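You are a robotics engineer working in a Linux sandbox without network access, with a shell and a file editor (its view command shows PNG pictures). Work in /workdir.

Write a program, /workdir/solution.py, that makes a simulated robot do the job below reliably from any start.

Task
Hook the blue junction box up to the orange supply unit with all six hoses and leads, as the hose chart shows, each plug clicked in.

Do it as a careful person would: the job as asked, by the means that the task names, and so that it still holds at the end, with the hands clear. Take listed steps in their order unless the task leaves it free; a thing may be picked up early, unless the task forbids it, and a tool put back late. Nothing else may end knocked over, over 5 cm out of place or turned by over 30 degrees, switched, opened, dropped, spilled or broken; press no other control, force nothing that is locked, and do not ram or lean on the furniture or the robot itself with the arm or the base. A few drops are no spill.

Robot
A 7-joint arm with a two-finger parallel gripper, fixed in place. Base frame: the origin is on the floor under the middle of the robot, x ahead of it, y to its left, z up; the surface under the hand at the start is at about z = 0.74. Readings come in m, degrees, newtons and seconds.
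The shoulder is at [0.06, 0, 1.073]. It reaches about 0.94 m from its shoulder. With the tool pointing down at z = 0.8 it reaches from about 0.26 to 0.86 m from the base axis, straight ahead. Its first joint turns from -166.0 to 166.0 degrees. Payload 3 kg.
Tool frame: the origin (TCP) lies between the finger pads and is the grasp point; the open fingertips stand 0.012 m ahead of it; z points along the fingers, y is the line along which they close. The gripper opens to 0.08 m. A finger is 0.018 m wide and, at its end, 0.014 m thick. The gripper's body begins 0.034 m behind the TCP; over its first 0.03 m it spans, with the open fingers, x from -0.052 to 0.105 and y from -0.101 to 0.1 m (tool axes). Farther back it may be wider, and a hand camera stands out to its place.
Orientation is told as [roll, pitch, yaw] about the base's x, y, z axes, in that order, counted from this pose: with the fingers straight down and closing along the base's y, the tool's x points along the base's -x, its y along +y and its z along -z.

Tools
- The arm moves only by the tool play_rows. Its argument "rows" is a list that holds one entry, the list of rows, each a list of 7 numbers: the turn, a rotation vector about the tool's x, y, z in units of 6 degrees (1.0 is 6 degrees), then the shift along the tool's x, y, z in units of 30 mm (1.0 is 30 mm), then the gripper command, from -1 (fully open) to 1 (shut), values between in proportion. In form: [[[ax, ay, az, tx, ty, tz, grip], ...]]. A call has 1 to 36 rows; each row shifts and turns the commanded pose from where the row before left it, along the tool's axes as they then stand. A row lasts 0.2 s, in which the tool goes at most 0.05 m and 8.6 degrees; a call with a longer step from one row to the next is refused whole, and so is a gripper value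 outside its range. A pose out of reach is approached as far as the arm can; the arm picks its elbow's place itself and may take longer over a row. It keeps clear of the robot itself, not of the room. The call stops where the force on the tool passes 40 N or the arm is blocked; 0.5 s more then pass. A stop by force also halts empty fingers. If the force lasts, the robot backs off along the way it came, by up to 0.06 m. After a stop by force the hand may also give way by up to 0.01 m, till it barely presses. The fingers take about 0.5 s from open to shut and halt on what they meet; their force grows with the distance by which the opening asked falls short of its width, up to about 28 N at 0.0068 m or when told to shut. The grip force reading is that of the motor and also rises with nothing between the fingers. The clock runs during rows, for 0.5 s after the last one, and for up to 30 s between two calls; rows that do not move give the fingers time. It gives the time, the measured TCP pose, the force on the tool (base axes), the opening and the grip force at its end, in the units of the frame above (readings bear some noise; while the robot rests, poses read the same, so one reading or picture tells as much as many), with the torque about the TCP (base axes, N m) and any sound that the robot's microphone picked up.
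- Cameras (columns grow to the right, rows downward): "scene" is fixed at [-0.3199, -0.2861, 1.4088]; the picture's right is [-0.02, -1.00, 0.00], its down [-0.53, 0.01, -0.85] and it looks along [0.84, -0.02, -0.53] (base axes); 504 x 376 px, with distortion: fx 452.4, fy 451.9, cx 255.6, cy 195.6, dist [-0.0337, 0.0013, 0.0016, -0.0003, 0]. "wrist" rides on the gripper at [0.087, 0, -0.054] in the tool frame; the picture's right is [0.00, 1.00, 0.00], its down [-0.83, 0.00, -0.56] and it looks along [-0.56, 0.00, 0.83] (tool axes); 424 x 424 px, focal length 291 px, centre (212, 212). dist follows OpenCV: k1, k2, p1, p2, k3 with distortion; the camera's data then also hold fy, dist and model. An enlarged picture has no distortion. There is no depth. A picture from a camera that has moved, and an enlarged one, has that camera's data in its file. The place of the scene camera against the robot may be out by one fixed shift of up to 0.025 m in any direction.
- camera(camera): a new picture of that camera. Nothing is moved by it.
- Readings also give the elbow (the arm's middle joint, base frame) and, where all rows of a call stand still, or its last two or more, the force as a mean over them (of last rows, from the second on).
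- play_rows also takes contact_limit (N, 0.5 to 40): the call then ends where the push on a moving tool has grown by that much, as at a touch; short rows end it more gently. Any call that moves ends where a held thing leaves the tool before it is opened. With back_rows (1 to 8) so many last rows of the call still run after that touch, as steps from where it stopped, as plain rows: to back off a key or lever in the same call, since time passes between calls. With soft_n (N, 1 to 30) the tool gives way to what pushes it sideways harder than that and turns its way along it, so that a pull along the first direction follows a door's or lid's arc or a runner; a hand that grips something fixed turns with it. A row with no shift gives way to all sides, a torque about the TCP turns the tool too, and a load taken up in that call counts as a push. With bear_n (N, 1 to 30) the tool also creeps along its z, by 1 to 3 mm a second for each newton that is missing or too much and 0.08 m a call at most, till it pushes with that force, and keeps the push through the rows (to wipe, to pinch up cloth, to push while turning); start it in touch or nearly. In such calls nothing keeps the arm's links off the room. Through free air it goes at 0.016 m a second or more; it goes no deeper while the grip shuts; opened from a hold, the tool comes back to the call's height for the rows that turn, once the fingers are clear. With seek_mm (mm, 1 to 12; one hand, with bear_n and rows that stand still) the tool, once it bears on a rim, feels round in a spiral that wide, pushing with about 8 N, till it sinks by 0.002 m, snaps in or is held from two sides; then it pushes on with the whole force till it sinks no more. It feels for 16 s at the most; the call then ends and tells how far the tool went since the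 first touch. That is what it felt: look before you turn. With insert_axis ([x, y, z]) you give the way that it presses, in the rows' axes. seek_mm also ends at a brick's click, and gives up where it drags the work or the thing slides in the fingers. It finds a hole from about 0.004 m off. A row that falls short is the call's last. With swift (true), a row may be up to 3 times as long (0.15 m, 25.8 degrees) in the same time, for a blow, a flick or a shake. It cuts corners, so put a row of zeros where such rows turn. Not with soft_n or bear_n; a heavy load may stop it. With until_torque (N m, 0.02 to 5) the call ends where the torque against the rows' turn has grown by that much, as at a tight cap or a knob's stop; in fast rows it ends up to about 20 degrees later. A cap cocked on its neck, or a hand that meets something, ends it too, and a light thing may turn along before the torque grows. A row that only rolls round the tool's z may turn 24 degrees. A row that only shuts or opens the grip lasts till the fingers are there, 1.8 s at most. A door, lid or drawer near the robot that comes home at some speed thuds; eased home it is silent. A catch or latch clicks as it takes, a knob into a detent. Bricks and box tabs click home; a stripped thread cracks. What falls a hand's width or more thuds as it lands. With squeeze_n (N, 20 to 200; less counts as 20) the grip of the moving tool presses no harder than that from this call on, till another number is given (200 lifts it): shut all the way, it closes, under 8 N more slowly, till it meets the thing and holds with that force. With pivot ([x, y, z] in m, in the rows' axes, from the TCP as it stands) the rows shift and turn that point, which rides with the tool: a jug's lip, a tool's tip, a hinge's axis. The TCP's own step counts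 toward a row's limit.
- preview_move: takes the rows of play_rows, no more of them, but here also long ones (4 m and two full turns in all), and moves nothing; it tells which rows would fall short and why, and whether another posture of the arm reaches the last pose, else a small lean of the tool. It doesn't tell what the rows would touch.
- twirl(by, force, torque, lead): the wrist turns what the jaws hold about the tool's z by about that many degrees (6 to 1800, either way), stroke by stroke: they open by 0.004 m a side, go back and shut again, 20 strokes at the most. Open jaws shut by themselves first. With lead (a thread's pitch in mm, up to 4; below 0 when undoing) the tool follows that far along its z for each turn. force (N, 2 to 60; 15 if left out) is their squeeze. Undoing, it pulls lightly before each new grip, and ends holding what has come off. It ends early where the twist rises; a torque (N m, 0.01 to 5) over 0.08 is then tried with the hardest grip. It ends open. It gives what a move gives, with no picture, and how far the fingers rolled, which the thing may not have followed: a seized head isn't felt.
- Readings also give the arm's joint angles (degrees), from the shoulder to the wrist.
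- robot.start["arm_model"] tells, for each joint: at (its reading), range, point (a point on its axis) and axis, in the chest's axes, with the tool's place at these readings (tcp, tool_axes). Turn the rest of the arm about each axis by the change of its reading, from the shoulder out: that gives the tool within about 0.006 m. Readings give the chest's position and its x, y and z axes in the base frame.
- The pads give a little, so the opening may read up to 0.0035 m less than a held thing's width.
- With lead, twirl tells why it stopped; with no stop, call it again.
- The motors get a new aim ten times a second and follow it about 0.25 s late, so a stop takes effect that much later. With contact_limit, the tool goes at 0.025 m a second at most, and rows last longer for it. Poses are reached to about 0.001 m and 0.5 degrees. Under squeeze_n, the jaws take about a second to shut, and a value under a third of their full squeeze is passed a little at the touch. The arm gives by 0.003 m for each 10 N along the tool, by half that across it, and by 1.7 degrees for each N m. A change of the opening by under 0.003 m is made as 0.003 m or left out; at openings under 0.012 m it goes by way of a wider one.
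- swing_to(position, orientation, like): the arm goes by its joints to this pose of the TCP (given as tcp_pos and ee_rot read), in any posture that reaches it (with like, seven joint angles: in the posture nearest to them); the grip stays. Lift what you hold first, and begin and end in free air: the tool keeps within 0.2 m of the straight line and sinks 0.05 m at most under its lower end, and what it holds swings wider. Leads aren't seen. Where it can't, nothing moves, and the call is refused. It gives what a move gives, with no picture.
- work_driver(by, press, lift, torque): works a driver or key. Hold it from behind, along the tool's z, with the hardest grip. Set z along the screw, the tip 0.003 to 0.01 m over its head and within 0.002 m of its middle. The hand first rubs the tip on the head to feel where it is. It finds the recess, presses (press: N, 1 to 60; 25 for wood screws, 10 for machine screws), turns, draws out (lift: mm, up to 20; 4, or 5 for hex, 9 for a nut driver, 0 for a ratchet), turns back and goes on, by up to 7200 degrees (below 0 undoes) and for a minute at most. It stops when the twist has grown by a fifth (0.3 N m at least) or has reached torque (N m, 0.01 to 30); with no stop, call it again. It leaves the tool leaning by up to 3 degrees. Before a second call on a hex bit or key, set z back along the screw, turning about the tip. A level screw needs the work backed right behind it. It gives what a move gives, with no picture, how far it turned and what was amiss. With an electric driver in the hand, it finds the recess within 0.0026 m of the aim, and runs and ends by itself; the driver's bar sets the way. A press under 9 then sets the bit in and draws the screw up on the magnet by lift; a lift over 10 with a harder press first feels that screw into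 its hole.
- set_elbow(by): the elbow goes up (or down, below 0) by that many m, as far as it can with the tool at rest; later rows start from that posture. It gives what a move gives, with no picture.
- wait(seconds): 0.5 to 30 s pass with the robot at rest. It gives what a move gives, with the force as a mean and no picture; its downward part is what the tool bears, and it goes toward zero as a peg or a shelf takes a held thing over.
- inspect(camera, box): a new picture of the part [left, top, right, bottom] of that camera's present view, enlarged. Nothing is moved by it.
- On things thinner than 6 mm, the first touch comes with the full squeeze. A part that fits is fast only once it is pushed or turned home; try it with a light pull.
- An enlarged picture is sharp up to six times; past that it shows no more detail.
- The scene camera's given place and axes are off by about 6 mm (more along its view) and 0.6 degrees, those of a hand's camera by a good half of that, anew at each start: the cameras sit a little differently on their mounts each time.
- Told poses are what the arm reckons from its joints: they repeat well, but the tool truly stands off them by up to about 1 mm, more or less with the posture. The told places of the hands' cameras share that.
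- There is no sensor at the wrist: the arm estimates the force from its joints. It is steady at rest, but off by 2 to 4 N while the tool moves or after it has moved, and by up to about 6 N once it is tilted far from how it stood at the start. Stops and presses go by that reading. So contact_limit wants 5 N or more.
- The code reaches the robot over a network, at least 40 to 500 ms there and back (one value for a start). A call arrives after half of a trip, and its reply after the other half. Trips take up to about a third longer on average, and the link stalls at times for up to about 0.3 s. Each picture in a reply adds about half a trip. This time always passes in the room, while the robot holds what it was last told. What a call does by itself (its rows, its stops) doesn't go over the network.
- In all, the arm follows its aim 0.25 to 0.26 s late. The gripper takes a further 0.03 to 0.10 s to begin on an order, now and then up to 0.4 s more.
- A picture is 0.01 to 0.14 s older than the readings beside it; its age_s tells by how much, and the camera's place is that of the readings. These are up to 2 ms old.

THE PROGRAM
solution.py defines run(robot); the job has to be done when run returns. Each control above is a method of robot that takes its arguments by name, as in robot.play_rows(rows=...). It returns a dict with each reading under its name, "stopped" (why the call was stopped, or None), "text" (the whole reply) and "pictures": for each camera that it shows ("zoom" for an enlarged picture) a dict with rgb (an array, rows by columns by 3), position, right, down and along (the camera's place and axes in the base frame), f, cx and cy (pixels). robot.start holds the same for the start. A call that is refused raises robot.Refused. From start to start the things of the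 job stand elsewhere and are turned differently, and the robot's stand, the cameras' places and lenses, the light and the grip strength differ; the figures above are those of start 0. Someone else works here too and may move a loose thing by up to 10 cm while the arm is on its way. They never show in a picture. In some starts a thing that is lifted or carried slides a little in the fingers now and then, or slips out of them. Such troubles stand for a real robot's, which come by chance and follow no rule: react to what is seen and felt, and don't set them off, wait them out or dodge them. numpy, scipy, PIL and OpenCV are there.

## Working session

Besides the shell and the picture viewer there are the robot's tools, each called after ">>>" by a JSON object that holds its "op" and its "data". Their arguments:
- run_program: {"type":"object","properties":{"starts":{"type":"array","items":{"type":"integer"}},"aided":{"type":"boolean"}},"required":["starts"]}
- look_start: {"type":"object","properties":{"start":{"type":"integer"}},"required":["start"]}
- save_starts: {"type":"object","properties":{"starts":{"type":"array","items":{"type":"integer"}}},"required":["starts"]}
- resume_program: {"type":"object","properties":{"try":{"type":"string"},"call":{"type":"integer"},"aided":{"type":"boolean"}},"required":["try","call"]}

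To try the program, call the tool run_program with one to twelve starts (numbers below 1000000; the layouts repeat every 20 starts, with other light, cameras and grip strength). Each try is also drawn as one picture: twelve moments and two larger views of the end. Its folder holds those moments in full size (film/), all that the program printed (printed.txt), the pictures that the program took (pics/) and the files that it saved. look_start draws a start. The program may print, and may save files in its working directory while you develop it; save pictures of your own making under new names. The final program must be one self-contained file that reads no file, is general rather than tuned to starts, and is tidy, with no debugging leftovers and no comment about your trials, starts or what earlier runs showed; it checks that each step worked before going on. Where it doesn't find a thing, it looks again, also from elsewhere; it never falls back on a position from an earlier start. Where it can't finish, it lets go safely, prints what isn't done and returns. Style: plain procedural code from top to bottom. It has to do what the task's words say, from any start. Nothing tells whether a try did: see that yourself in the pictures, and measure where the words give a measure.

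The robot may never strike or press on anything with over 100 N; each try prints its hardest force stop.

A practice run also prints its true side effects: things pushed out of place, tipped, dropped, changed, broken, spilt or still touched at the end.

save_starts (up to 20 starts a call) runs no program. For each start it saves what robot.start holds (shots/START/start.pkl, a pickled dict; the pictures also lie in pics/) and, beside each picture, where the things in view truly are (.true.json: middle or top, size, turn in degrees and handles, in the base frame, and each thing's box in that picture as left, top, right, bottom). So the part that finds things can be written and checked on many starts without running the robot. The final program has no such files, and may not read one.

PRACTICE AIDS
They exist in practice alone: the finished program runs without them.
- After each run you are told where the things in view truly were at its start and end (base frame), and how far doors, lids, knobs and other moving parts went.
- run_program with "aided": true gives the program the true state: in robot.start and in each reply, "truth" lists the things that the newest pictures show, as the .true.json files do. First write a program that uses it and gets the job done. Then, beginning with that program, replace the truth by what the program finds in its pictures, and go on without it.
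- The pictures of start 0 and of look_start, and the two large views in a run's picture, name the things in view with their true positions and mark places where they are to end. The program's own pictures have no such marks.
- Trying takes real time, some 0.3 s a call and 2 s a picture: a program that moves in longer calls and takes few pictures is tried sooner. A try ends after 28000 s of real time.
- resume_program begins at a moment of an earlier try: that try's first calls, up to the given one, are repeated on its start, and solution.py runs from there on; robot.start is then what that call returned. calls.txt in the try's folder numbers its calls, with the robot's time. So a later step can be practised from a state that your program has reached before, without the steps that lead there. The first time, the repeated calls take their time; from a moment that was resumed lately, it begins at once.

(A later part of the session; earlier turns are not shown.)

```bash
cd /workdir && sed -n 1,420p solution.py
```

```text
"""Connects the junction box to the supply unit with all six hoses.

Perception and planning use the bench frame: x points into the port panels,
y to their left, z up, and the origin lies on the table between the two boxes.
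A plug's pose is (x, y, z, yaw, pitch) of the front of its collar; its pin
points along the yaw.
"""
import itertools
from collections import Counter

import cv2
import numpy as np
from scipy.optimize import least_squares, minimize
from scipy.spatial.distance import cdist
from scipy.spatial.transform import Rotation
from scipy.special import expit

# ---------------------------------------------------------------- the parts

COLOURS = ["green", "red", "white", "black", "blue", "yellow"]
# Hoses with a wide span hang close to the panels, so they go in before those that sag further out.
TIGHT = ["green", "red", "white"]
RANK = dict(green=0, red=0, white=0, black=3, yellow=4, blue=5)
BOXES = {
    "supply": dict(paint="orange", spans=((0, 0.24), (-0.182, 0.182), (0, 0.192)),
                   ports=["white", "yellow", "green", "blue", "red", "black"]),
    "junction": dict(paint="blue", spans=((0, 0.12), (-0.182, 0.182), (0, 0.126)),
                     ports=["yellow", "white", "blue", "green", "black", "red"]),
}
ENDS = list(itertools.product(BOXES, COLOURS))
FOOT = (-0.022, 0), (-0.112, -0.088), (0, 0.007)
TABLE_EDGE, TABLE_END = -0.343, 0.65
PORT_HEIGHT = 0.055
PORT_PITCH = 0.056
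HOSE_LENGTH = 0.52
COLLAR = 0.0092
# A plug that is stopped this near home has met its latch; farther out it has met the rim of the port.
LATCH_REACH = 0.0085
# Direction and strength of each colour in log chroma, taken against the table.
HUES = dict(green=(-158, 0.8), red=(0, 0.95), blue=(125, 0.9), yellow=(-85, 1.3))
# How much pin, collar, body, sleeve and hose show of a plug's own colour, and of black (white on a black plug).
LOOKS = dict(other=[(0, 0, 1, 0, 1), (0, 0, 0, 0.9, 0)],
             yellow=[(0.4, 0, 1, 0, 1), (0, 0, 0, 0.9, 0)],
             white=[(0.2, 0.6, 1, 0, 1), (0, 0, 0, 0.9, 0)],
             black=[(0.2, 0.2, 0.9, 1, 1), (0, 0.6, 0, 0, 0)])
# Sizes in m; `body` and `end` are measured back from the collar's front. The hand holds a
# plug `hold` behind the collar's front and `rise` over its axis, leaning back by `tilt` degrees.
SLIM = dict(radius=0.009, body=0.039, sleeve=0.0056, end=0.053, hose=0.003, disc=0.017, hold=0.032, rise=0.007, tilt=25)
AIR, WATER = dict(SLIM, pin=0.014, pin_radius=0.0035), dict(SLIM, pin=0.015, pin_radius=0.0026)
PLUGS = dict(white=AIR, yellow=AIR, blue=WATER, red=WATER,
             green=dict(pin=0.012, pin_radius=0.0055, radius=0.011, body=0.043, sleeve=0.0077, end=0.057,
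                        hose=0.003, disc=0.019, hold=0.0385, rise=0.005, tilt=20),
             black=dict(pin=0.017, pin_radius=0.0045, radius=0.0125, body=0.049, sleeve=0.009, end=0.063,
                        hose=0.004, disc=0.0205, hold=0.0435, rise=0.003, tilt=15))

# ---------------------------------------------------------------- the robot

UP = np.array([0.0, 0.0, 1.0])
TOOL_DOWN = np.diag([-1.0, 1.0, -1.0])
TABLE_LEVEL = 0.74
SHOULDER = np.array([0.06, 0.0, 1.073])
CAMERA_PLACE = np.array([0.087, 0.0, -0.054])
CAMERA_AXES = np.array([[0.0, -0.8264, -0.563], [1.0, 0.0, 0.0], [0.0, -0.563, 0.8264]])
# Where the hand looks at the ports from: y, yaw and tilt.
PORT_VIEWS = (-0.30, 40, 8), (-0.19, 0, 20), (-0.07, -40, 8), (0.07, 40, 8), (0.19, 0, 20), (0.28, -35, 8)
TRAVEL_HEIGHT = 0.22
CARRY_HEIGHT = 0.105
PINCH_HEIGHT = 0.09
RAKE_BERTH = 0.0325
# How low the fingertips go for a plug: down beside it, or only as far as the top of the hoses next to it.
DEEP, SHALLOW = 0.002, 0.0055
MAX_STEPS = 70

# Height maps of the table, and the margins by which they are grown.
CELL, MAP_CORNER, MAP_SHAPE = 0.002, np.array([-0.52, -0.76]), (340, 760)
MARGINS = (0.0, 0.002, 0.004, 0.008)


# ---------------------------------------------------------------- geometry

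def unit(v):
    return v / np.linalg.norm(v, axis=-1, keepdims=True)


def wrap(degrees):
    return (degrees + 180) % 360 - 180


def heading(yaw, pitch=0.0):
    yaw, pitch = np.broadcast_arrays(np.radians(yaw), np.radians(pitch))
    return np.stack([np.cos(yaw) * np.cos(pitch), np.sin(yaw) * np.cos(pitch), np.sin(pitch)], -1)


def yaw_of(v):
    return np.degrees(np.arctan2(v[..., 1], v[..., 0]))


def turn(axes, degrees):
    return Rotation.from_euler(axes, degrees, degrees=True).as_matrix()


def hand_axes(yaw, tilt):
    """Tool axes with the fingers leaning towards `yaw` by `tilt` and the camera trailing."""
    forward, left = heading(yaw, tilt), heading(np.add(yaw, 90))
    forward, left = np.broadcast_arrays(forward, left)
    return np.stack([-forward, left, np.cross(-forward, left)], -1)


def to_bench(state, points):
    return (points - state["origin"]) @ state["frame"]


def stretch(state, p, axes):
    """Least distance from the shoulder to the wrist for a tool pose; the arm spans 0.715 m."""
    arm = p - 0.207 * axes[..., 2] - to_bench(state, SHOULDER)
    along = np.sum(arm * axes[..., 2], -1)
    return np.hypot(along, np.sqrt(np.sum(arm * arm, -1) - along ** 2) - 0.088)


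def wrist_twist(state, p, yaw):
    """About what the last joint reads at a tool pose, measured from the middle of its range."""
    return wrap(yaw_of(p - to_bench(state, SHOULDER)) - yaw + 45)


def port_pose(state, name, colour):
    """The pose of a plug that is seated in a port."""
    x, y, yaw = state["boxes"][name]
    offset = (2.5 - BOXES[name]["ports"].index(colour)) * PORT_PITCH
    return np.append(np.array([x, y, PORT_HEIGHT]) + offset * heading(yaw + 90), [yaw, 0.0])


# ---------------------------------------------------------------- moving

def tool_pose(state):
    reply = state["reply"]
    return to_bench(state, np.array(reply["tcp_pos"])), state["frame"].T @ turn("xyz", reply["ee_rot"]) @ TOOL_DOWN


def poses_between(state, start, goal, step):
    """Evenly spaced poses; the hand turns whichever way its last joint allows."""
    (p0, r0), (p1, r1) = start, goal
    yaw0, yaw1 = yaw_of(r0[:, 1]) - 90, yaw_of(r1[:, 1]) - 90
    spin = wrap(yaw1 - yaw0)
    sweep = wrap(yaw_of(p1 - to_bench(state, SHOULDER)) - yaw_of(p0 - to_bench(state, SHOULDER)))
    if abs(spin) > 25 and abs(wrist_twist(state, p0, yaw0) + sweep - spin) > 180:
        spin -= 360 * np.sign(spin)
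    lean = Rotation.from_matrix((turn("z", spin) @ r0).T @ r1).as_rotvec()
    count = int(np.ceil(max(np.linalg.norm(p1 - p0) / step, (abs(spin) + np.degrees(np.linalg.norm(lean))) / 8, 1)))
    return [(p0 + (p1 - p0) * k, turn("z", spin * k) @ r0 @ Rotation.from_rotvec(lean * k).as_matrix())
            for k in np.arange(1, count + 1) / count]


def rows_through(poses, grip):
    return [[*(Rotation.from_matrix(r0.T @ r1).as_rotvec(degrees=True) / 6).tolist(),
             *(r0.T @ (p1 - p0) / 0.03).tolist(), float(grip)]
            for (p0, r0), (p1, r1) in zip(poses, poses[1:])]


def still_rows(state, count):
    return [[0.0] * 6 + [state["grip"]]] * count


def play(state, rows, **options):
    state["reply"] = state["robot"].play_rows(rows=[rows], **options)
    state["heard"] += str(state["reply"].get("heard", ""))
    state["popped"] |= "pop" in str(state["reply"].get("heard", ""))
    return state["reply"]["stopped"]


def fell_short(state):
    return any(key.startswith("out of reach") for key in state["reply"])


def move(state, *goals, step=0.045, rest=0, **options):
    """Goes through the goals in straight lines. False if the move was stopped or fell short."""
    poses = [tool_pose(state)]
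    for goal in goals:
        poses += poses_between(state, poses[-1], goal, step)
    poses += poses[-1:] * rest
    for first in range(0, len(poses) - 1, 36):
        part = poses[first:first + 37]
        stopped = play(state, rows_through(part, state["grip"]), **options)
        p, axes = tool_pose(state)
        askew = Rotation.from_matrix(axes.T @ part[-1][1]).magnitude()
        if stopped or np.linalg.norm(p - part[-1][0]) > 0.012 or askew > np.radians(4):
            return False
    return True


def unwind(state):
    """Takes the empty hand high above the table and brings the arm back to an easy posture there.
    If the hand can't rise straight, the whole arm is raised about the shoulder."""
    yaw, shoulder = float(yaw_of(state["origin"])), to_bench(state, SHOULDER)
    high = 0.5 * heading(yaw) + (TABLE_LEVEL + 0.4) * UP
    p, axes = tool_pose(state)
    move(state, (p + 0.3 * (to_bench(state, high) - p) * [1, 1, 0] + max(0.38 - p[2], 0) * UP, axes))
    p, axes = tool_pose(state)
    if p[2] < 0.3:
        lift = unit(np.cross(p - shoulder, UP)) * (0.36 - p[2]) / np.linalg.norm(p - shoulder)
        arcs = Rotation.from_rotvec(np.outer(np.linspace(0.1, 1, 10), lift)).as_matrix()
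        move(state, *[(shoulder + arc @ (p - shoulder), arc @ axes) for arc in arcs])
    try:
        state["reply"] = state["robot"].swing_to(position=high.tolist(), orientation=[0, 0, yaw],
                                                 like=[yaw, -10, 0, 120, 0, 50, 0])
    except state["robot"].Refused:
        pass


def travel(state, goal):
    """A move through free air with an empty hand; tries again from an easy posture if the way is barred."""
    if move(state, goal, rest=2):
        return True
    if fell_short(state):
        unwind(state)
    return move(state, goal, rest=2)


def set_grip(state, opening):
    """Sets the fingers' opening in m (0 grips) and returns the opening that they reach."""
    state["grip"] = float(np.clip(1 - opening / 0.04, -1, 1))
    for _ in range(3):
        if not play(state, still_rows(state, 2)):
            break
    return state["reply"]["finger_gap"]


# ---------------------------------------------------------------- pictures

def as_view(state, picture, mount):
    """A picture with its camera's pose in the bench frame, corrected for the camera's mount."""
    u, _, vt = np.linalg.svd(np.column_stack([picture["right"], picture["down"], picture["along"]]))
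    axes = state["frame"].T @ u @ vt
    return dict(rgb=np.asarray(picture["rgb"], np.uint8),
                pos=to_bench(state, np.array(picture["position"])) + axes @ mount[:3],
                axes=axes @ Rotation.from_rotvec(mount[3:]).as_matrix(),
                f=np.array([picture["f"], picture.get("fy", picture["f"])]),
                centre=np.array([picture["cx"], picture["cy"]]) - 0.5)


def hand_camera(state, p, axes):
    """Where the hand camera is at a tool pose."""
    return dict(pos=p + axes @ (CAMERA_PLACE + CAMERA_AXES @ state["mount"][:3]),
                axes=axes @ CAMERA_AXES @ Rotation.from_rotvec(state["mount"][3:]).as_matrix())


def project(view, points):
    local = (points - view["pos"]) @ view["axes"]
    return local[..., :2] / np.maximum(local[..., 2:], 1e-3) * view["f"] + view["centre"]


def rays(view, pixels):
    xy = (pixels - view["centre"]) / view["f"]
    return np.concatenate([xy, np.ones_like(xy[..., :1])], -1) @ view["axes"].T


def at_height(view, pixels, z):
    d = rays(view, pixels)
    return view["pos"] + d * (z - view["pos"][2]) / np.minimum(d[..., 2:], -1e-3)


def sample(image, pixels):
    """Interpolated image values; zero outside the image."""
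    flat = np.asarray(pixels, np.float32).reshape(-1, pixels.shape[-2], 2)
    return cv2.remap(image, flat, None, cv2.INTER_LINEAR).reshape(pixels.shape[:-1] + image.shape[2:])


def look_pose(state, eye, target, yaw=0.0):
    """A tool pose that points the hand camera at the target, from `eye` or as near to it as the arm gets."""
    inward = to_bench(state, SHOULDER) - eye
    side = np.sign(np.cross(heading(yaw), inward)[2])
    for back, swing in itertools.product(np.arange(0, 0.6, 0.02), (0, 15, 30, 45)):
        place = eye + back * unit(inward * [1, 1, 0])
        along = unit(target - place)
        right = heading(yaw + side * swing + 90)
        right = unit(right - along * (right @ along))
        axes = Rotation.from_matrix(np.column_stack([right, np.cross(along, right), along]) @ CAMERA_AXES.T).as_matrix()
        if stretch(state, place - axes @ CAMERA_PLACE, axes) < 0.69:
            break
    return place - axes @ CAMERA_PLACE, axes


def picture_from(state, pose):
    travel(state, pose)
    return state["robot"].camera(camera="wrist")["pictures"]["wrist"]


# ---------------------------------------------------------------- finding the boxes

def paint_masks(rgb):
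    hsv = cv2.cvtColor(cv2.GaussianBlur(rgb, (0, 0), 0.7), cv2.COLOR_RGB2HSV_FULL).astype(float)
    hue, saturation, lit = hsv[..., 0] * 360 / 256, hsv[..., 1] / 255, hsv[..., 2] > 30
    ranges = dict(red=(-3, 12, 0.6), orange=(17.5, 8.5, 0.75), yellow=(47, 12, 0.65),
                  green=(130, 35, 0.4), blue=(225, 25, 0.4))
    return {name: lit & (abs(wrap(hue - middle)) < spread) & (saturation > least)
            for name, (middle, spread, least) in ranges.items()}


def blobs(mask, least):
    count, labels, stats, _ = cv2.connectedComponentsWithStats(mask.astype(np.uint8), connectivity=4)
    return [np.argwhere(labels == i)[:, ::-1] for i in range(1, count) if stats[i, cv2.CC_STAT_AREA] >= least]


def rough_bench(view):
    """Origin and yaw of the bench frame from the two painted lids, or None."""
    masks, lids = paint_masks(view["rgb"]), []
    for box in BOXES.values():
        solid = cv2.morphologyEx(masks[box["paint"]].astype(np.uint8), cv2.MORPH_OPEN, np.ones((7, 7), np.uint8))
        found = [at_height(view, blob, box["spans"][2][1]) for blob in blobs(solid, 300)]
        found = [points for points in found if np.linalg.norm(points.mean(0)) < 1.3
                 and all(0.2 < np.linalg.norm(points.mean(0) - lid) < 0.55 for lid in lids)]
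        if not found:
            return None
        points = max(found, key=len)
        lids.append(np.average(points, 0, np.linalg.norm(points - view["pos"], axis=1) ** 3))
    yaw = yaw_of(lids[0] - lids[1]) - 82
    return ((lids[0] + lids[1]) / 2 - 0.085 * heading(yaw)) * [1, 1, 0], yaw


def match_ports(view, name):
    """A box's (x, y, yaw) from the order of its coloured discs in one picture, or None."""
    masks, order, spots = paint_masks(view["rgb"]), BOXES[name]["ports"], []
    for colour in ("yellow", "green", "blue", "red"):
        for blob in blobs(masks[colour], 25):
            place = at_height(view, blob.mean(0), PORT_HEIGHT)
            scale = (place - view["pos"]) @ view["axes"][:, 2] / view["f"][0]
            narrow, wide = np.sqrt(abs(np.linalg.eigvalsh(np.cov(blob.T)))) * scale
            if narrow > 0.003 and 0.006 < wide < 0.014:
                spots.append((2.5 - order.index(colour), place))
    best, box = (3, -np.inf), None
    for (k1, p1), (k2, p2) in itertools.permutations(spots, 2):
        if k1 > k2 and abs(np.linalg.norm(p1 - p2) / ((k1 - k2) * PORT_PITCH) - 1) < 0.12:
            left = unit(p1 - p2)
            middle = (p1 + p2 - (k1 + k2) * PORT_PITCH * left) / 2
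            misses = np.array([np.linalg.norm(middle + k * PORT_PITCH * left - p) for k, p in spots])
            merit = (np.sum(misses < 0.01), -np.sum(misses[misses < 0.01]))
            if merit > best and (middle - view["pos"]) @ np.cross(left, UP) > 0:
                best, box = merit, np.append(middle[:2], yaw_of(left) - 90)
    return box


def disc_centre(view, port, radius):
    """The pixel of a port's middle, from a circle fitted to the rim of its disc; None unless it shows whole."""
    place, left = port[:3], heading(port[3] + 90)
    angles = np.linspace(0, 2 * np.pi, 60, endpoint=False)
    basis = np.column_stack([np.cos(angles), np.sin(angles), np.ones(60)])
    spokes = basis[:, :2] @ np.array([left, UP])
    for span in (0.007, 0.003, 0.003):
        radii, pace = np.linspace(radius - span, radius + span, 41, retstep=True)
        pixels = project(view, place + spokes[:, None] * radii[:, None])
        if pixels.min() < 1 or pixels.max() > len(view["rgb"]) - 2:
            return None
        strip = cv2.GaussianBlur(sample(view["rgb"].astype(np.float32), pixels), (0, 0), 1.5, sigmaY=0.01)
        edge = cv2.GaussianBlur(np.linalg.norm(np.gradient(strip, axis=1), axis=2), (0, 0), 0.0006 / pace, sigmaY=0.01)
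        peak = np.clip(edge.argmax(1), 1, 39)
        a, b, c = (edge[np.arange(60), peak + i] for i in (-1, 0, 1))
        found = radii[peak] + np.clip((a - c) / (2 * (a - 2 * b + c) - 1e-9), -1, 1) * pace
        weight = np.ones(60)
        for _ in range(8):
            circle = np.linalg.lstsq(basis * weight[:, None], found * weight, rcond=None)[0]
            miss = abs(found - basis @ circle)
            weight = 1 / (1 + (miss / max(0.0003, 1.5 * np.median(miss))) ** 2)
        place = place + circle[0] * left + circle[1] * UP
    return project(view, place) if np.mean(miss < 0.0007) > 0.8 and abs(circle[2] / radius - 1) < 0.12 else None


def shift_frame(state, origin, yaw):
    """Moves the bench frame to a place and yaw that are given in the present one."""
    state["origin"] = state["origin"] + state["frame"] @ origin
    state["frame"] = state["frame"] @ turn("z", yaw)
    state["boxes"] = {name: np.append(((np.append(box[:2], 0) - origin) @ turn("z", yaw))[:2], box[2] - yaw)
                      for name, box in state["boxes"].items()}


def fit_ports(state, pictures):
    """Fits the boxes, the table's level and the camera's mount to the ports in all pictures."""
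    def apply(x):
        return dict(state, boxes=dict(zip(BOXES, x[7:].reshape(2, 3))), origin=state["origin"] + x[6] * UP)

    def misses(x):
        trial = apply(x)
        views = [as_view(trial, picture, x[:6]) for picture in pictures]
        errors = [project(views[k], port_pose(trial, name, colour)[:3]) - pixel for k, name, colour, pixel in seen]
        return np.concatenate(errors + [0.3 * x[:7] / [0.004, 0.004, 0.005, 0.006, 0.006, 0.006, 0.004]])

    for _ in range(2):
        seen = [(k, name, colour, disc_centre(as_view(state, picture, state["mount"]),
                                              port_pose(state, name, colour), PLUGS[colour]["disc"]))
                for k, picture in enumerate(pictures) for name in BOXES for colour in COLOURS]
        seen = [sight for sight in seen if sight[3] is not None]
        if min(sum(sight[1] == name for sight in seen) for name in BOXES) < 4:
            return False
        guess = np.concatenate([state["mount"], [0], *state["boxes"].values()])
        x = least_squares(misses, guess, loss="cauchy", f_scale=0.6, x_scale="jac").x
        state["mount"], state["boxes"] = x[:6], apply(x)["boxes"]
        middle = np.mean(list(state["boxes"].values()), 0)
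        shift_frame(state, np.append(middle[:2], x[6]), middle[2])
    return np.median(abs(misses(np.concatenate([state["mount"], [0], *state["boxes"].values()])))) < 0.6


def find_boxes(state):
    """Finds both boxes, sets the bench frame and calibrates the hand camera on the ports."""
    no_mount = np.zeros(6)
    rough = rough_bench(as_view(state, state["robot"].start["pictures"]["scene"], no_mount))
    sweep = [(0.7 * heading(yaw), yaw) for yaw in (0, 40, -40, 80, -80)]
    pictures, found = [], {}
    for origin, yaw in ([rough] if rough else []) + sweep:
        for side in (0.17, -0.17):
            target = origin + side * heading(yaw + 90)
            eye = target - 0.33 * heading(yaw) + 0.36 * UP
            pictures.append(picture_from(state, look_pose(state, eye, target - 0.08 * heading(yaw), yaw)))
            for name in BOXES:
                box = match_ports(as_view(state, pictures[-1], no_mount), name)
                if box is not None:
                    found.setdefault(name, box)
        if len(found) == len(BOXES):
            break
    else:
        return False
    state["boxes"] = {name: found[name] for name in BOXES}
    middle = np.mean(list(found.values()), 0)
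```

>>> {"op": "run_program", "data": {"starts": [240,241,242,243,244,245,246,247,248,249,250,251], "aided": false}}

```text
start 240: the program ran to its end; ended at 1784 s after 937 calls; force stops 0; side effects: none; picture: runs/031_start240/film.png
truly, at the start (base frame, m): white air hose middle [0.481, -0.281, 0.744]; white plug middle [0.655, -0.047, 0.748], turned -37.0 degrees; white plug middle [0.308, -0.515, 0.748], turned -37.0 degrees; yellow gas hose middle [0.477, -0.045, 0.744]; yellow plug middle [0.689, 0.155, 0.748], turned -46.0 degrees; yellow plug middle [0.267, -0.246, 0.748], turned -46.0 degrees; green control lead middle [0.596, -0.318, 0.746]; green plug middle [0.795, -0.107, 0.756], turned -32.0 degrees; green plug middle [0.386, -0.52, 0.75], turned -45.0 degrees; blue water hose middle [0.473, -0.119, 0.744]; blue plug middle [0.679, 0.087, 0.748], turned -45.0 degrees; blue plug middle [0.267, -0.326, 0.748], turned -45.0 degrees; red water hose middle [0.651, -0.217, 0.744]; red plug middle [0.883, -0.04, 0.748], turned -56.0 degrees; red plug middle [0.42, -0.396, 0.748], turned -52.0 degrees; black welding lead middle [0.506, -0.152, 0.745]
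truly, at the end (base frame, m): white air hose middle [0.648, -0.136, 0.773]; white plug middle [0.87, -0.044, 0.795], turned -132.0 degrees; white plug middle [0.555, -0.358, 0.795], turned 45.0 degrees; yellow gas hose middle [0.619, -0.108, 0.771]; yellow plug middle [0.831, -0.083, 0.795], turned -133.0 degrees; yellow plug middle [0.595, -0.319, 0.795], turned 46.0 degrees; green control lead middle [0.568, -0.216, 0.776]; green plug middle [0.788, -0.121, 0.794], turned 50.0 degrees; green plug middle [0.474, -0.435, 0.795], turned -135.0 degrees; blue water hose middle [0.541, -0.187, 0.776]; blue plug middle [0.752, -0.162, 0.795], turned -135.0 degrees; blue plug middle [0.516, -0.398, 0.795], turned 44.0 degrees; red water hose middle [0.488, -0.294, 0.777]; red plug middle [0.712, -0.202, 0.795], turned 48.0 degrees; red plug middle [0.397, -0.517, 0.795], turned -135.0 degrees; black welding lead middle [0.455, -0.261, 0.769]
A white plug slipped out of the fingers.
All six hoses are connected at both ends.

start 241: the program ran to its end; ended at 1283 s after 686 calls; force stops 0; side effects: none; picture: runs/031_start241/film.png
truly, at the start (base frame, m): white air hose middle [0.53, 0.197, 0.744]; white plug middle [0.534, 0.488, 0.748], turned -1.0 degrees; white plug middle [0.527, -0.094, 0.748], turned -1.0 degrees; yellow gas hose middle [0.364, 0.263, 0.744]; yellow plug middle [0.375, 0.554, 0.748], turned -2.0 degrees; yellow plug middle [0.354, -0.028, 0.748], turned -2.0 degrees; green control lead middle [0.607, 0.221, 0.746]; green plug middle [0.615, 0.511, 0.75], turned 0.0 degrees; green plug middle [0.615, -0.07, 0.751], turned 1.0 degrees; blue water hose middle [0.419, 0.2, 0.744]; blue plug middle [0.419, 0.492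, 0.748], turned 0.0 degrees; blue plug middle [0.419, -0.092, 0.748], turned 0.0 degrees; red water hose middle [0.63, 0.088, 0.744]; red plug middle [0.632, 0.378, 0.748], turned 6.0 degrees; red plug middle [0.621, -0.202, 0.748], turned 0.0 degrees; black welding lead middle [0.465, 0.2, 0.745]
truly, at the end (base frame, m): white air hose middle [0.554, 0.314, 0.775]; white plug middle [0.646, 0.534, 0.795], turned -88.0 degrees; white plug middle [0.646, 0.089, 0.795], turned 90.0 degrees; yellow gas hose middle [0.516, 0.311, 0.768]; yellow plug middle [0.646, 0.479, 0.795], turned -88.0 degrees; yellow plug middle [0.646, 0.145, 0.795], turned 91.0 degrees; green control lead middle [0.549, 0.201, 0.776]; green plug middle [0.643, 0.423, 0.795], turned 90.0 degrees; green plug middle [0.643, -0.023, 0.795], turned 90.0 degrees; blue water hose middle [0.516, 0.201, 0.771]; blue plug middle [0.646, 0.367, 0.795], turned -88.0 degrees; blue plug middle [0.646, 0.033, 0.795], turned 89.0 degrees; red water hose middle [0.554, 0.09, 0.774]; red plug middle [0.646, 0.311, 0.795], turned -89.0 degrees; red plug middle [0.646, -0.135, 0.795], turned 90.0 degrees; black welding lead middle [0.508, 0.087, 0.766]
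All six hoses are connected at both ends.

start 242: the program ran to its end; ended at 1774 s after 835 calls; force stops 0; side effects: none; picture: runs/031_start242/film.png
truly, at the start (base frame, m): white air hose middle [0.554, 0.263, 0.744]; white plug middle [0.578, 0.553, 0.748], turned -5.0 degrees; white plug middle [0.53, -0.027, 0.748], turned -5.0 degrees; yellow gas hose middle [0.362, 0.249, 0.744]; yellow plug middle [0.356, 0.54, 0.748], turned 1.0 degrees; yellow plug middle [0.368, -0.042, 0.748], turned 1.0 degrees; green control lead middle [0.613, 0.15, 0.744]; green plug middle [0.604, 0.442, 0.75], turned 1.0 degrees; green plug middle [0.629, -0.142, 0.75], turned 6.0 degrees; blue water hose middle [0.413, 0.218, 0.744]; blue plug middle [0.414, 0.51, 0.748], turned 0.0 degrees; blue plug middle [0.414, -0.073, 0.748], turned 0.0 degrees; red water hose middle [0.641, 0.297, 0.744]; red plug middle [0.629, 0.588, 0.748], turned 0.0 degrees; red plug middle [0.656, 0.006, 0.748], turned 2.0 degrees; black welding lead middle [0.465, 0.25, 0.745]
truly, at the end (base frame, m): white air hose middle [0.553, 0.364, 0.775]; white plug middle [0.646, 0.584, 0.795], turned -88.0 degrees; white plug middle [0.646, 0.14, 0.795], turned -93.0 degrees; yellow gas hose middle [0.515, 0.361, 0.769]; yellow plug middle [0.646, 0.529, 0.795], turned -88.0 degrees; yellow plug middle [0.646, 0.195, 0.795], turned 89.0 degrees; green control lead middle [0.546, 0.248, 0.775]; green plug middle [0.643, 0.472, 0.795], turned -89.0 degrees; green plug middle [0.643, 0.028, 0.795], turned 89.0 degrees; blue water hose middle [0.515, 0.25, 0.773]; blue plug middle [0.646, 0.417, 0.795], turned -89.0 degrees; blue plug middle [0.646, 0.083, 0.795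], turned 89.0 degrees; red water hose middle [0.554, 0.139, 0.773]; red plug middle [0.646, 0.361, 0.795], turned -89.0 degrees; red plug middle [0.646, -0.085, 0.795], turned 90.0 degrees; black welding lead middle [0.507, 0.136, 0.766]
All six hoses are connected at both ends.

start 243: the program ran to its end; ended at 1538 s after 820 calls; force stops 0; side effects: none; picture: runs/031_start243/film.png
truly, at the start (base frame, m): white air hose middle [0.641, 0.134, 0.747]; white plug middle [0.674, 0.412, 0.748], turned 4.0 degrees; white plug middle [0.489, -0.098, 0.75], turned -57.0 degrees; yellow gas hose middle [0.433, 0.151, 0.744]; yellow plug middle [0.456, 0.441, 0.748], turned -4.0 degrees; yellow plug middle [0.411, -0.139, 0.748], turned -4.0 degrees; green control lead middle [0.665, 0.016, 0.744]; green plug middle [0.645, 0.307, 0.75], turned 3.0 degrees; green plug middle [0.678, -0.275, 0.75], turned -2.0 degrees; blue water hose middle [0.466, 0.066, 0.744]; blue plug middle [0.466, 0.358, 0.748], turned 0.0 degrees; blue plug middle [0.469, -0.225, 0.748], turned 3.0 degrees; red water hose middle [0.57, -0.013, 0.744]; red plug middle [0.609, 0.276, 0.748], turned -8.0 degrees; red plug middle [0.53, -0.301, 0.748], turned -8.0 degrees; black welding lead middle [0.515, 0.1, 0.745]
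truly, at the end (base frame, m): white air hose middle [0.604, 0.213, 0.771]; white plug middle [0.696, 0.434, 0.795], turned -88.0 degrees; white plug middle [0.696, -0.011, 0.795], turned -92.0 degrees; yellow gas hose middle [0.565, 0.213, 0.77]; yellow plug middle [0.696, 0.379, 0.795], turned -88.0 degrees; yellow plug middle [0.696, 0.045, 0.795], turned 89.0 degrees; green control lead middle [0.601, 0.1, 0.774]; green plug middle [0.693, 0.323, 0.795], turned 91.0 degrees; green plug middle [0.693, -0.123, 0.795], turned 90.0 degrees; blue water hose middle [0.564, 0.099, 0.774]; blue plug middle [0.696, 0.267, 0.795], turned -89.0 degrees; blue plug middle [0.696, -0.067, 0.795], turned 90.0 degrees; red water hose middle [0.601, -0.011, 0.778]; red plug middle [0.696, 0.21, 0.795], turned -88.0 degrees; red plug middle [0.696, -0.235, 0.795], turned 90.0 degrees; black welding lead middle [0.554, -0.013, 0.769]
All six hoses are connected at both ends.

start 244: the program ran to its end; ended at 1281 s after 669 calls; force stops 0; side effects: none; picture: runs/031_start244/film.png
truly, at the start (base frame, m): white air hose middle [0.527, -0.293, 0.744]; white plug middle [0.732, -0.087, 0.748], turned -46.0 degrees; white plug middle [0.324, -0.502, 0.748], turned -44.0 degrees; yellow gas hose middle [0.335, -0.252, 0.744]; yellow plug middle [0.542, -0.048, 0.748], turned -45.0 degrees; yellow plug middle [0.128, -0.457, 0.748], turned -45.0 degrees; green control lead middle [0.529, -0.442, 0.745]; green plug middle [0.74, -0.241, 0.75], turned -52.0 degrees; green plug middle [0.327, -0.653, 0.75], turned -47.0 degrees; blue water hose middle [0.562, -0.193, 0.744]; blue plug middle [0.787, -0.01, 0.748], turned -42.0 degrees; blue plug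 middle [0.317, -0.348, 0.748], turned -57.0 degrees; red water hose middle [0.451, -0.414, 0.744]; red plug middle [0.664, -0.214, 0.748], turned -47.0 degrees; red plug middle [0.238, -0.612, 0.748], turned -47.0 degrees; black welding lead middle [0.472, -0.26, 0.747]
truly, at the end (base frame, m): white air hose middle [0.612, -0.239, 0.777]; white plug middle [0.834, -0.15, 0.795], turned -132.0 degrees; white plug middle [0.52, -0.464, 0.795], turned -139.0 degrees; yellow gas hose middle [0.585, -0.215, 0.77]; yellow plug middle [0.795, -0.189, 0.795], turned -134.0 degrees; yellow plug middle [0.559, -0.425, 0.795], turned 45.0 degrees; green control lead middle [0.531, -0.319, 0.77]; green plug middle [0.754, -0.226, 0.795], turned -134.0 degrees; green plug middle [0.439, -0.541, 0.795], turned 46.0 degrees; blue water hose middle [0.506, -0.294, 0.772]; blue plug middle [0.717, -0.268, 0.795], turned -135.0 degrees; blue plug middle [0.481, -0.504, 0.795], turned 46.0 degrees; red water hose middle [0.454, -0.399, 0.775]; red plug middle [0.677, -0.308, 0.795], turned -134.0 degrees; red plug middle [0.362, -0.623, 0.795], turned 45.0 degrees; black welding lead middle [0.421, -0.368, 0.766]
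All six hoses are connected at both ends.

start 245: the program ran to its end; ended at 1630 s after 891 calls; force stops 0; side effects: none; picture: runs/031_start245/film.png
truly, at the start (base frame, m): white air hose middle [0.569, 0.039, 0.744]; white plug middle [0.606, 0.326, 0.748], turned 0.0 degrees; white plug middle [0.528, -0.247, 0.748], turned 1.0 degrees; yellow gas hose middle [0.471, 0.167, 0.744]; yellow plug middle [0.465, 0.458, 0.748], turned 1.0 degrees; yellow plug middle [0.476, -0.123, 0.748], turned 1.0 degrees; green control lead middle [0.72, 0.19, 0.744]; green plug middle [0.704, 0.482, 0.75], turned 3.0 degrees; green plug middle [0.735, -0.101, 0.75], turned 3.0 degrees; blue water hose middle [0.557, 0.027, 0.745]; blue plug middle [0.518, 0.315, 0.748], turned 8.0 degrees; blue plug middle [0.601, -0.26, 0.748], turned 9.0 degrees; red water hose middle [0.657, 0.129, 0.744]; red plug middle [0.659, 0.42, 0.748], turned -1.0 degrees; red plug middle [0.653, -0.163, 0.748], turned -1.0 degrees; black welding lead middle [0.552, 0.15, 0.748]
truly, at the end (base frame, m): white air hose middle [0.652, 0.264, 0.776]; white plug middle [0.746, 0.485, 0.794], turned -85.0 degrees; white plug middle [0.746, 0.04, 0.795], turned 90.0 degrees; yellow gas hose middle [0.618, 0.267, 0.77]; yellow plug middle [0.746, 0.429, 0.795], turned 89.0 degrees; yellow plug middle [0.746, 0.095, 0.795], turned 90.0 degrees; green control lead middle [0.651, 0.15, 0.769]; green plug middle [0.743, 0.373, 0.795], turned -89.0 degrees; green plug middle [0.743, -0.072, 0.794], turned 90.0 degrees; blue water hose middle [0.617, 0.16, 0.77]; blue plug middle [0.746, 0.317, 0.795], turned -90.0 degrees; blue plug middle [0.746, -0.017, 0.795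], turned -90.0 degrees; red water hose middle [0.653, 0.039, 0.775]; red plug middle [0.746, 0.261, 0.795], turned -88.0 degrees; red plug middle [0.746, -0.184, 0.795], turned 90.0 degrees; black welding lead middle [0.604, 0.038, 0.77]
A black plug did not go in and is laid back.
All six hoses are connected at both ends.

start 246: the program ran to its end; ended at 1156 s after 602 calls; force stops 0; side effects: none; picture: runs/031_start246/film.png
truly, at the start (base frame, m): white air hose middle [0.563, 0.2, 0.744]; white plug middle [0.563, 0.491, 0.748], turned 0.0 degrees; white plug middle [0.563, -0.091, 0.748], turned 0.0 degrees; yellow gas hose middle [0.411, 0.175, 0.744]; yellow plug middle [0.407, 0.466, 0.748], turned 1.0 degrees; yellow plug middle [0.414, -0.116, 0.748], turned 1.0 degrees; green control lead middle [0.677, 0.127, 0.744]; green plug middle [0.689, 0.419, 0.75], turned -3.0 degrees; green plug middle [0.664, -0.164, 0.75], turned -3.0 degrees; blue water hose middle [0.467, 0.209, 0.744]; blue plug middle [0.466, 0.501, 0.748], turned 0.0 degrees; blue plug middle [0.469, -0.082, 0.748], turned 0.0 degrees; red water hose middle [0.617, 0.157, 0.744]; red plug middle [0.615, 0.448, 0.748], turned 0.0 degrees; red plug middle [0.618, -0.135, 0.748], turned 0.0 degrees; black welding lead middle [0.515, 0.2, 0.745]
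truly, at the end (base frame, m): white air hose middle [0.603, 0.313, 0.775]; white plug middle [0.696, 0.534, 0.795], turned -87.0 degrees; white plug middle [0.696, 0.09, 0.795], turned 90.0 degrees; yellow gas hose middle [0.565, 0.312, 0.77]; yellow plug middle [0.696, 0.479, 0.795], turned -88.0 degrees; yellow plug middle [0.695, 0.146, 0.795], turned 89.0 degrees; green control lead middle [0.6, 0.199, 0.771]; green plug middle [0.693, 0.423, 0.795], turned -88.0 degrees; green plug middle [0.693, -0.022, 0.795], turned 90.0 degrees; blue water hose middle [0.565, 0.2, 0.773]; blue plug middle [0.696, 0.367, 0.795], turned -89.0 degrees; blue plug middle [0.696, 0.033, 0.795], turned 90.0 degrees; red water hose middle [0.601, 0.09, 0.776]; red plug middle [0.696, 0.311, 0.795], turned -88.0 degrees; red plug middle [0.696, -0.134, 0.795], turned 90.0 degrees; black welding lead middle [0.558, 0.088, 0.767]
All six hoses are connected at both ends.

start 247: the program ran to its end; ended at 1405 s after 775 calls; force stops 0; side effects: none; picture: runs/031_start247/film.png
truly, at the start (base frame, m): white air hose middle [0.574, 0.296, 0.744]; white plug middle [0.583, 0.587, 0.748], turned -2.0 degrees; white plug middle [0.565, 0.006, 0.748], turned -2.0 degrees; yellow gas hose middle [0.423, 0.231, 0.744]; yellow plug middle [0.429, 0.522, 0.748], turned -1.0 degrees; yellow plug middle [0.418, -0.06, 0.748], turned -1.0 degrees; green control lead middle [0.646, 0.158, 0.746]; green plug middle [0.62, 0.449, 0.75], turned 3.0 degrees; green plug middle [0.668, -0.133, 0.75], turned 3.0 degrees; blue water hose middle [0.468, 0.25, 0.744]; blue plug middle [0.469, 0.542, 0.748], turned 0.0 degrees; blue plug middle [0.469, -0.041,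 0.748], turned 0.0 degrees; red water hose middle [0.645, 0.314, 0.744]; red plug middle [0.681, 0.603, 0.748], turned -5.0 degrees; red plug middle [0.612, 0.024, 0.748], turned -3.0 degrees; black welding lead middle [0.515, 0.25, 0.745]
truly, at the end (base frame, m): white air hose middle [0.601, 0.365, 0.777]; white plug middle [0.696, 0.585, 0.795], turned -88.0 degrees; white plug middle [0.696, 0.14, 0.795], turned 90.0 degrees; yellow gas hose middle [0.564, 0.361, 0.771]; yellow plug middle [0.696, 0.529, 0.795], turned -87.0 degrees; yellow plug middle [0.696, 0.196, 0.795], turned 90.0 degrees; green control lead middle [0.599, 0.248, 0.771]; green plug middle [0.693, 0.473, 0.794], turned -88.0 degrees; green plug middle [0.693, 0.028, 0.795], turned -91.0 degrees; blue water hose middle [0.565, 0.251, 0.773]; blue plug middle [0.696, 0.417, 0.795], turned -88.0 degrees; blue plug middle [0.696, 0.083, 0.795], turned 91.0 degrees; red water hose middle [0.605, 0.137, 0.771]; red plug middle [0.696, 0.361, 0.795], turned -90.0 degrees; red plug middle [0.696, -0.084, 0.795], turned -91.0 degrees; black welding lead middle [0.557, 0.138, 0.769]
A green plug slipped out of the fingers.
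A yellow plug slipped out of the fingers.
All six hoses are connected at both ends.

start 248: the program ran to its end; ended at 1189 s after 639 calls; force stops 0; side effects: none; picture: runs/031_start248/film.png
truly, at the start (base frame, m): white air hose middle [0.571, 0.153, 0.744]; white plug middle [0.566, 0.444, 0.748], turned 1.0 degrees; white plug middle [0.577, -0.138, 0.748], turned 1.0 degrees; yellow gas hose middle [0.409, 0.211, 0.744]; yellow plug middle [0.41, 0.502, 0.748], turned 0.0 degrees; yellow plug middle [0.409, -0.08, 0.748], turned 0.0 degrees; green control lead middle [0.665, 0.058, 0.744]; green plug middle [0.691, 0.349, 0.75], turned -5.0 degrees; green plug middle [0.638, -0.232, 0.75], turned -5.0 degrees; blue water hose middle [0.469, 0.15, 0.744]; blue plug middle [0.469, 0.442, 0.748], turned 0.0 degrees; blue plug middle [0.469, -0.142, 0.748], turned 0.0 degrees; red water hose middle [0.619, 0.189, 0.744]; red plug middle [0.616, 0.48, 0.748], turned 1.0 degrees; red plug middle [0.622, -0.103, 0.748], turned 1.0 degrees; black welding lead middle [0.515, 0.15, 0.745]
truly, at the end (base frame, m): white air hose middle [0.603, 0.263, 0.775]; white plug middle [0.696, 0.484, 0.795], turned -88.0 degrees; white plug middle [0.696, 0.04, 0.794], turned 92.0 degrees; yellow gas hose middle [0.565, 0.261, 0.772]; yellow plug middle [0.696, 0.429, 0.795], turned -89.0 degrees; yellow plug middle [0.696, 0.095, 0.795], turned 88.0 degrees; green control lead middle [0.602, 0.151, 0.772]; green plug middle [0.693, 0.373, 0.795], turned 90.0 degrees; green plug middle [0.693, -0.073, 0.795], turned 90.0 degrees; blue water hose middle [0.565, 0.149, 0.774]; blue plug middle [0.696, 0.317, 0.795], turned -90.0 degrees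; blue plug middle [0.696, -0.017, 0.795], turned 90.0 degrees; red water hose middle [0.602, 0.04, 0.778]; red plug middle [0.696, 0.261, 0.795], turned -89.0 degrees; red plug middle [0.696, -0.185, 0.795], turned 90.0 degrees; black welding lead middle [0.558, 0.038, 0.769]
All six hoses are connected at both ends.

start 249: the program ran to its end; ended at 1873 s after 874 calls; force stops 0; side effects: none; picture: runs/031_start249/film.png
truly, at the start (base frame, m): white air hose middle [0.563, 0.175, 0.744]; white plug middle [0.564, 0.466, 0.748], turned 0.0 degrees; white plug middle [0.563, -0.116, 0.748], turned 0.0 degrees; yellow gas hose middle [0.414, 0.245, 0.744]; yellow plug middle [0.4, 0.536, 0.748], turned 3.0 degrees; yellow plug middle [0.429, -0.045, 0.748], turned 3.0 degrees; green control lead middle [0.672, 0.081, 0.745]; green plug middle [0.698, 0.372, 0.751], turned -7.0 degrees; green plug middle [0.645, -0.209, 0.75], turned -2.0 degrees; blue water hose middle [0.473, 0.15, 0.744]; blue plug middle [0.471, 0.442, 0.748], turned 1.0 degrees; blue plug middle [0.477, -0.141, 0.748], turned 1.0 degrees; red water hose middle [0.643, 0.181, 0.745]; red plug middle [0.63, 0.471, 0.748], turned 4.0 degrees; red plug middle [0.686, -0.105, 0.748], turned 14.0 degrees; black welding lead middle [0.516, 0.276, 0.745]
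truly, at the end (base frame, m): white air hose middle [0.601, 0.311, 0.778]; white plug middle [0.696, 0.535, 0.795], turned -89.0 degrees; white plug middle [0.696, 0.09, 0.795], turned -91.0 degrees; yellow gas hose middle [0.565, 0.313, 0.771]; yellow plug middle [0.696, 0.479, 0.795], turned -89.0 degrees; yellow plug middle [0.696, 0.146, 0.795], turned 88.0 degrees; green control lead middle [0.602, 0.2, 0.768]; green plug middle [0.692, 0.422, 0.794], turned 89.0 degrees; green plug middle [0.693, -0.022, 0.795], turned 90.0 degrees; blue water hose middle [0.565, 0.201, 0.773]; blue plug middle [0.696, 0.367, 0.795], turned -89.0 degrees; blue plug middle [0.696, 0.033, 0.795], turned 89.0 degrees; red water hose middle [0.604, 0.091, 0.775]; red plug middle [0.696, 0.31, 0.795], turned -87.0 degrees; red plug middle [0.696, -0.134, 0.795], turned 90.0 degrees; black welding lead middle [0.557, 0.086, 0.767]
All six hoses are connected at both ends.

start 250: the program ran to its end; ended at 1134 s after 603 calls; force stops 2, the hardest at 40 N; side effects: none; picture: runs/031_start250/film.png
truly, at the start (base frame, m): white air hose middle [0.605, -0.18, 0.744]; white plug middle [0.81, 0.026, 0.748], turned -45.0 degrees; white plug middle [0.4, -0.387, 0.748], turned -45.0 degrees; yellow gas hose middle [0.482, -0.114, 0.744]; yellow plug middle [0.675, 0.104, 0.748], turned -42.0 degrees; yellow plug middle [0.289, -0.332, 0.748], turned -42.0 degrees; green control lead middle [0.692, -0.285, 0.744]; green plug middle [0.906, -0.087, 0.75], turned -49.0 degrees; green plug middle [0.484, -0.49, 0.75], turned -46.0 degrees; blue water hose middle [0.505, -0.194, 0.744]; blue plug middle [0.688, 0.033, 0.748], turned -40.0 degrees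; blue plug middle [0.311, -0.41, 0.748], turned -44.0 degrees; red water hose middle [0.651, -0.223, 0.744]; red plug middle [0.857, -0.016, 0.748], turned -45.0 degrees; red plug middle [0.445, -0.429, 0.748], turned -45.0 degrees; black welding lead middle [0.441, -0.22, 0.747]
truly, at the end (base frame, m): white air hose middle [0.684, -0.169, 0.777]; white plug middle [0.906, -0.079, 0.795], turned -134.0 degrees; white plug middle [0.591, -0.393, 0.795], turned 45.0 degrees; yellow gas hose middle [0.656, -0.144, 0.769]; yellow plug middle [0.866, -0.118, 0.795], turned -134.0 degrees; yellow plug middle [0.63, -0.354, 0.795], turned 46.0 degrees; green control lead middle [0.603, -0.249, 0.77]; green plug middle [0.824, -0.156, 0.795], turned 45.0 degrees; green plug middle [0.509, -0.47, 0.794], turned 45.0 degrees; blue water hose middle [0.577, -0.223, 0.771]; blue plug middle [0.787, -0.197, 0.794], turned -132.0 degrees; blue plug middle [0.551, -0.434, 0.795], turned 45.0 degrees; red water hose middle [0.524, -0.33, 0.774]; red plug middle [0.747, -0.238, 0.795], turned -132.0 degrees; red plug middle [0.433, -0.552, 0.795], turned 44.0 degrees; black welding lead middle [0.492, -0.297, 0.765]
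The green plug at the junction box does not look fully home.
All six hoses are connected at both ends.

start 251: the program ran to its end; ended at 1100 s after 584 calls; force stops 0; side effects: none; picture: runs/031_start251/film.png
truly, at the start (base frame, m): white air hose middle [0.612, 0.128, 0.744]; white plug middle [0.615, 0.419, 0.748], turned -1.0 degrees; white plug middle [0.608, -0.163, 0.748], turned -1.0 degrees; yellow gas hose middle [0.463, 0.153, 0.744]; yellow plug middle [0.462, 0.444, 0.748], turned 0.0 degrees; yellow plug middle [0.464, -0.138, 0.748], turned 0.0 degrees; green control lead middle [0.725, 0.048, 0.744]; green plug middle [0.712, 0.34, 0.75], turned 3.0 degrees; green plug middle [0.74, -0.244, 0.75], turned 7.0 degrees; blue water hose middle [0.559, 0.244, 0.744]; blue plug middle [0.618, 0.529, 0.748], turned -12.0 degrees; blue plug middle [0.501, -0.041, 0.748], turned -11.0 degrees; red water hose middle [0.692, 0.157, 0.744]; red plug middle [0.703, 0.449, 0.748], turned -2.0 degrees; red plug middle [0.679, -0.134, 0.748], turned -2.0 degrees; black welding lead middle [0.561, 0.094, 0.747]
truly, at the end (base frame, m): white air hose middle [0.652, 0.263, 0.777]; white plug middle [0.746, 0.484, 0.795], turned -86.0 degrees; white plug middle [0.746, 0.039, 0.795], turned 90.0 degrees; yellow gas hose middle [0.615, 0.261, 0.77]; yellow plug middle [0.746, 0.429, 0.795], turned -89.0 degrees; yellow plug middle [0.746, 0.095, 0.795], turned 90.0 degrees; green control lead middle [0.651, 0.15, 0.769]; green plug middle [0.743, 0.373, 0.795], turned -89.0 degrees; green plug middle [0.743, -0.073, 0.795], turned -91.0 degrees; blue water hose middle [0.615, 0.15, 0.772]; blue plug middle [0.746, 0.317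, 0.795], turned -90.0 degrees; blue plug middle [0.746, -0.017, 0.795], turned 90.0 degrees; red water hose middle [0.652, 0.04, 0.775]; red plug middle [0.746, 0.261, 0.795], turned -89.0 degrees; red plug middle [0.746, -0.184, 0.795], turned 90.0 degrees; black welding lead middle [0.607, 0.037, 0.766]
All six hoses are connected at both ends.
```

```bash
cd /workdir && cat endz.py && python3 endz.py 031 && ls runs/031_start250 && ls runs/031_start250/pics | tail -12 && tail -60 runs/031_start250/calls.txt | cut -c1-220
```

```text
import sys,glob,re,cv2,numpy as np
cols=[]
for r in sorted(glob.glob(f'runs/{sys.argv[1]}_start*')):
    z=sorted(glob.glob(r+'/pics/*_zoom.png'),key=lambda p:int(re.search(r'/(\d+)_zoom',p)[1]))[-24:]
    calls=[l.split()[-1] for l in open(r+'/calls.txt')]
    tail=''.join(c[0] for c in calls[-40:])
    ims=[cv2.resize(cv2.imread(z[k])[40:-40,40:-40],(200,200),interpolation=cv2.INTER_AREA) for k in (6+3,18+3,6+0)]
    ims=[np.clip(255*(i/255.)**0.65,0,255).astype(np.uint8) for i in ims]
    cv2.putText(ims[0],r[-3:],(3,20),0,0.7,(0,255,255),2); cols.append(np.vstack(ims)); print(r,tail)
while len(cols)%6: cols.append(cols[0]*0)
cv2.imwrite('v/m.png',np.vstack([np.hstack(cols[i:i+6]) for i in range(0,len(cols),6)]))
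runs/031_start240 ppppppppppiiiiiipiiiiiippiiiiiipiiiiiips
runs/031_start241 ppppppppppiiiiiipiiiiiippiiiiiipiiiiiips
runs/031_start242 ppppppppppiiiiiipiiiiiippiiiiiipiiiiiips
runs/031_start243 ppppppppppiiiiiipiiiiiippiiiiiipiiiiiips
runs/031_start244 ppppppppppiiiiiipiiiiiippiiiiiipiiiiiips
runs/031_start245 ppppppppppiiiiiipiiiiiippiiiiiipiiiiiips
runs/031_start246 ppppppppppiiiiiipiiiiiippiiiiiipiiiiiips
runs/031_start247 ppppppppppiiiiiipiiiiiippiiiiiipiiiiiips
runs/031_start248 ppppppppppiiiiiipiiiiiippiiiiiipiiiiiips
runs/031_start249 ppppppppppiiiiiipiiiiiippiiiiiipiiiiiips
runs/031_start250 iiiiiipiiiiiippppppppppppiiiiiipiiiiiips
runs/031_start251 ppppppppppiiiiiipiiiiiippiiiiiipiiiiiips
calls.txt
film
film.png
pics
printed.txt
solution.py
652_zoom.json
652_zoom.png
653_zoom.json
653_zoom.png
654_zoom.json
654_zoom.png
655_zoom.json
655_zoom.png
656_zoom.json
656_zoom.png
657_zoom.json
657_zoom.png
544 1073.0 s play_rows
545 1074.2 s play_rows
546 1075.8 s play_rows
547 1077.2 s play_rows
548 1080.6 s play_rows
549 1080.9 s inspect
550 1081.4 s inspect
551 1081.8 s inspect
552 1082.3 s inspect
553 1082.7 s inspect
554 1083.2 s inspect
555 1086.1 s play_rows
556 1086.4 s inspect
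557 1086.9 s inspect
558 1087.3 s inspect
559 1087.8 s inspect
560 1088.2 s inspect
561 1088.7 s inspect
562 1090.3 s play_rows
563 1092.9 s play_rows
564 1093.2 s inspect
565 1093.7 s inspect
566 1094.1 s inspect
567 1094.6 s inspect
568 1095.0 s inspect
569 1095.5 s inspect
570 1097.8 s play_rows
571 1098.1 s inspect
572 1098.6 s inspect
573 1099.0 s inspect
574 1099.5 s inspect
575 1099.9 s inspect
576 1100.4 s inspect
577 1103.0 s play_rows
578 1104.6 s play_rows
579 1106.0 s play_rows
580 1107.4 s play_rows
581 1109.5 s play_rows
582 1110.9 s play_rows
583 1113.7 s play_rows
584 1115.1 s play_rows
585 1116.4 s play_rows
586 1117.8 s play_rows
587 1119.5 s play_rows
588 1121.9 s play_rows
589 1122.2 s inspect
590 1122.6 s inspect
591 1123.1 s inspect
592 1123.5 s inspect
593 1124.0 s inspect
594 1124.4 s inspect
595 1126.8 s play_rows
596 1127.1 s inspect
597 1127.5 s inspect
598 1128.0 s inspect
599 1128.4 s inspect
600 1128.9 s inspect
601 1129.3 s inspect
602 1131.9 s play_rows
603 1133.8 s swing_to
```

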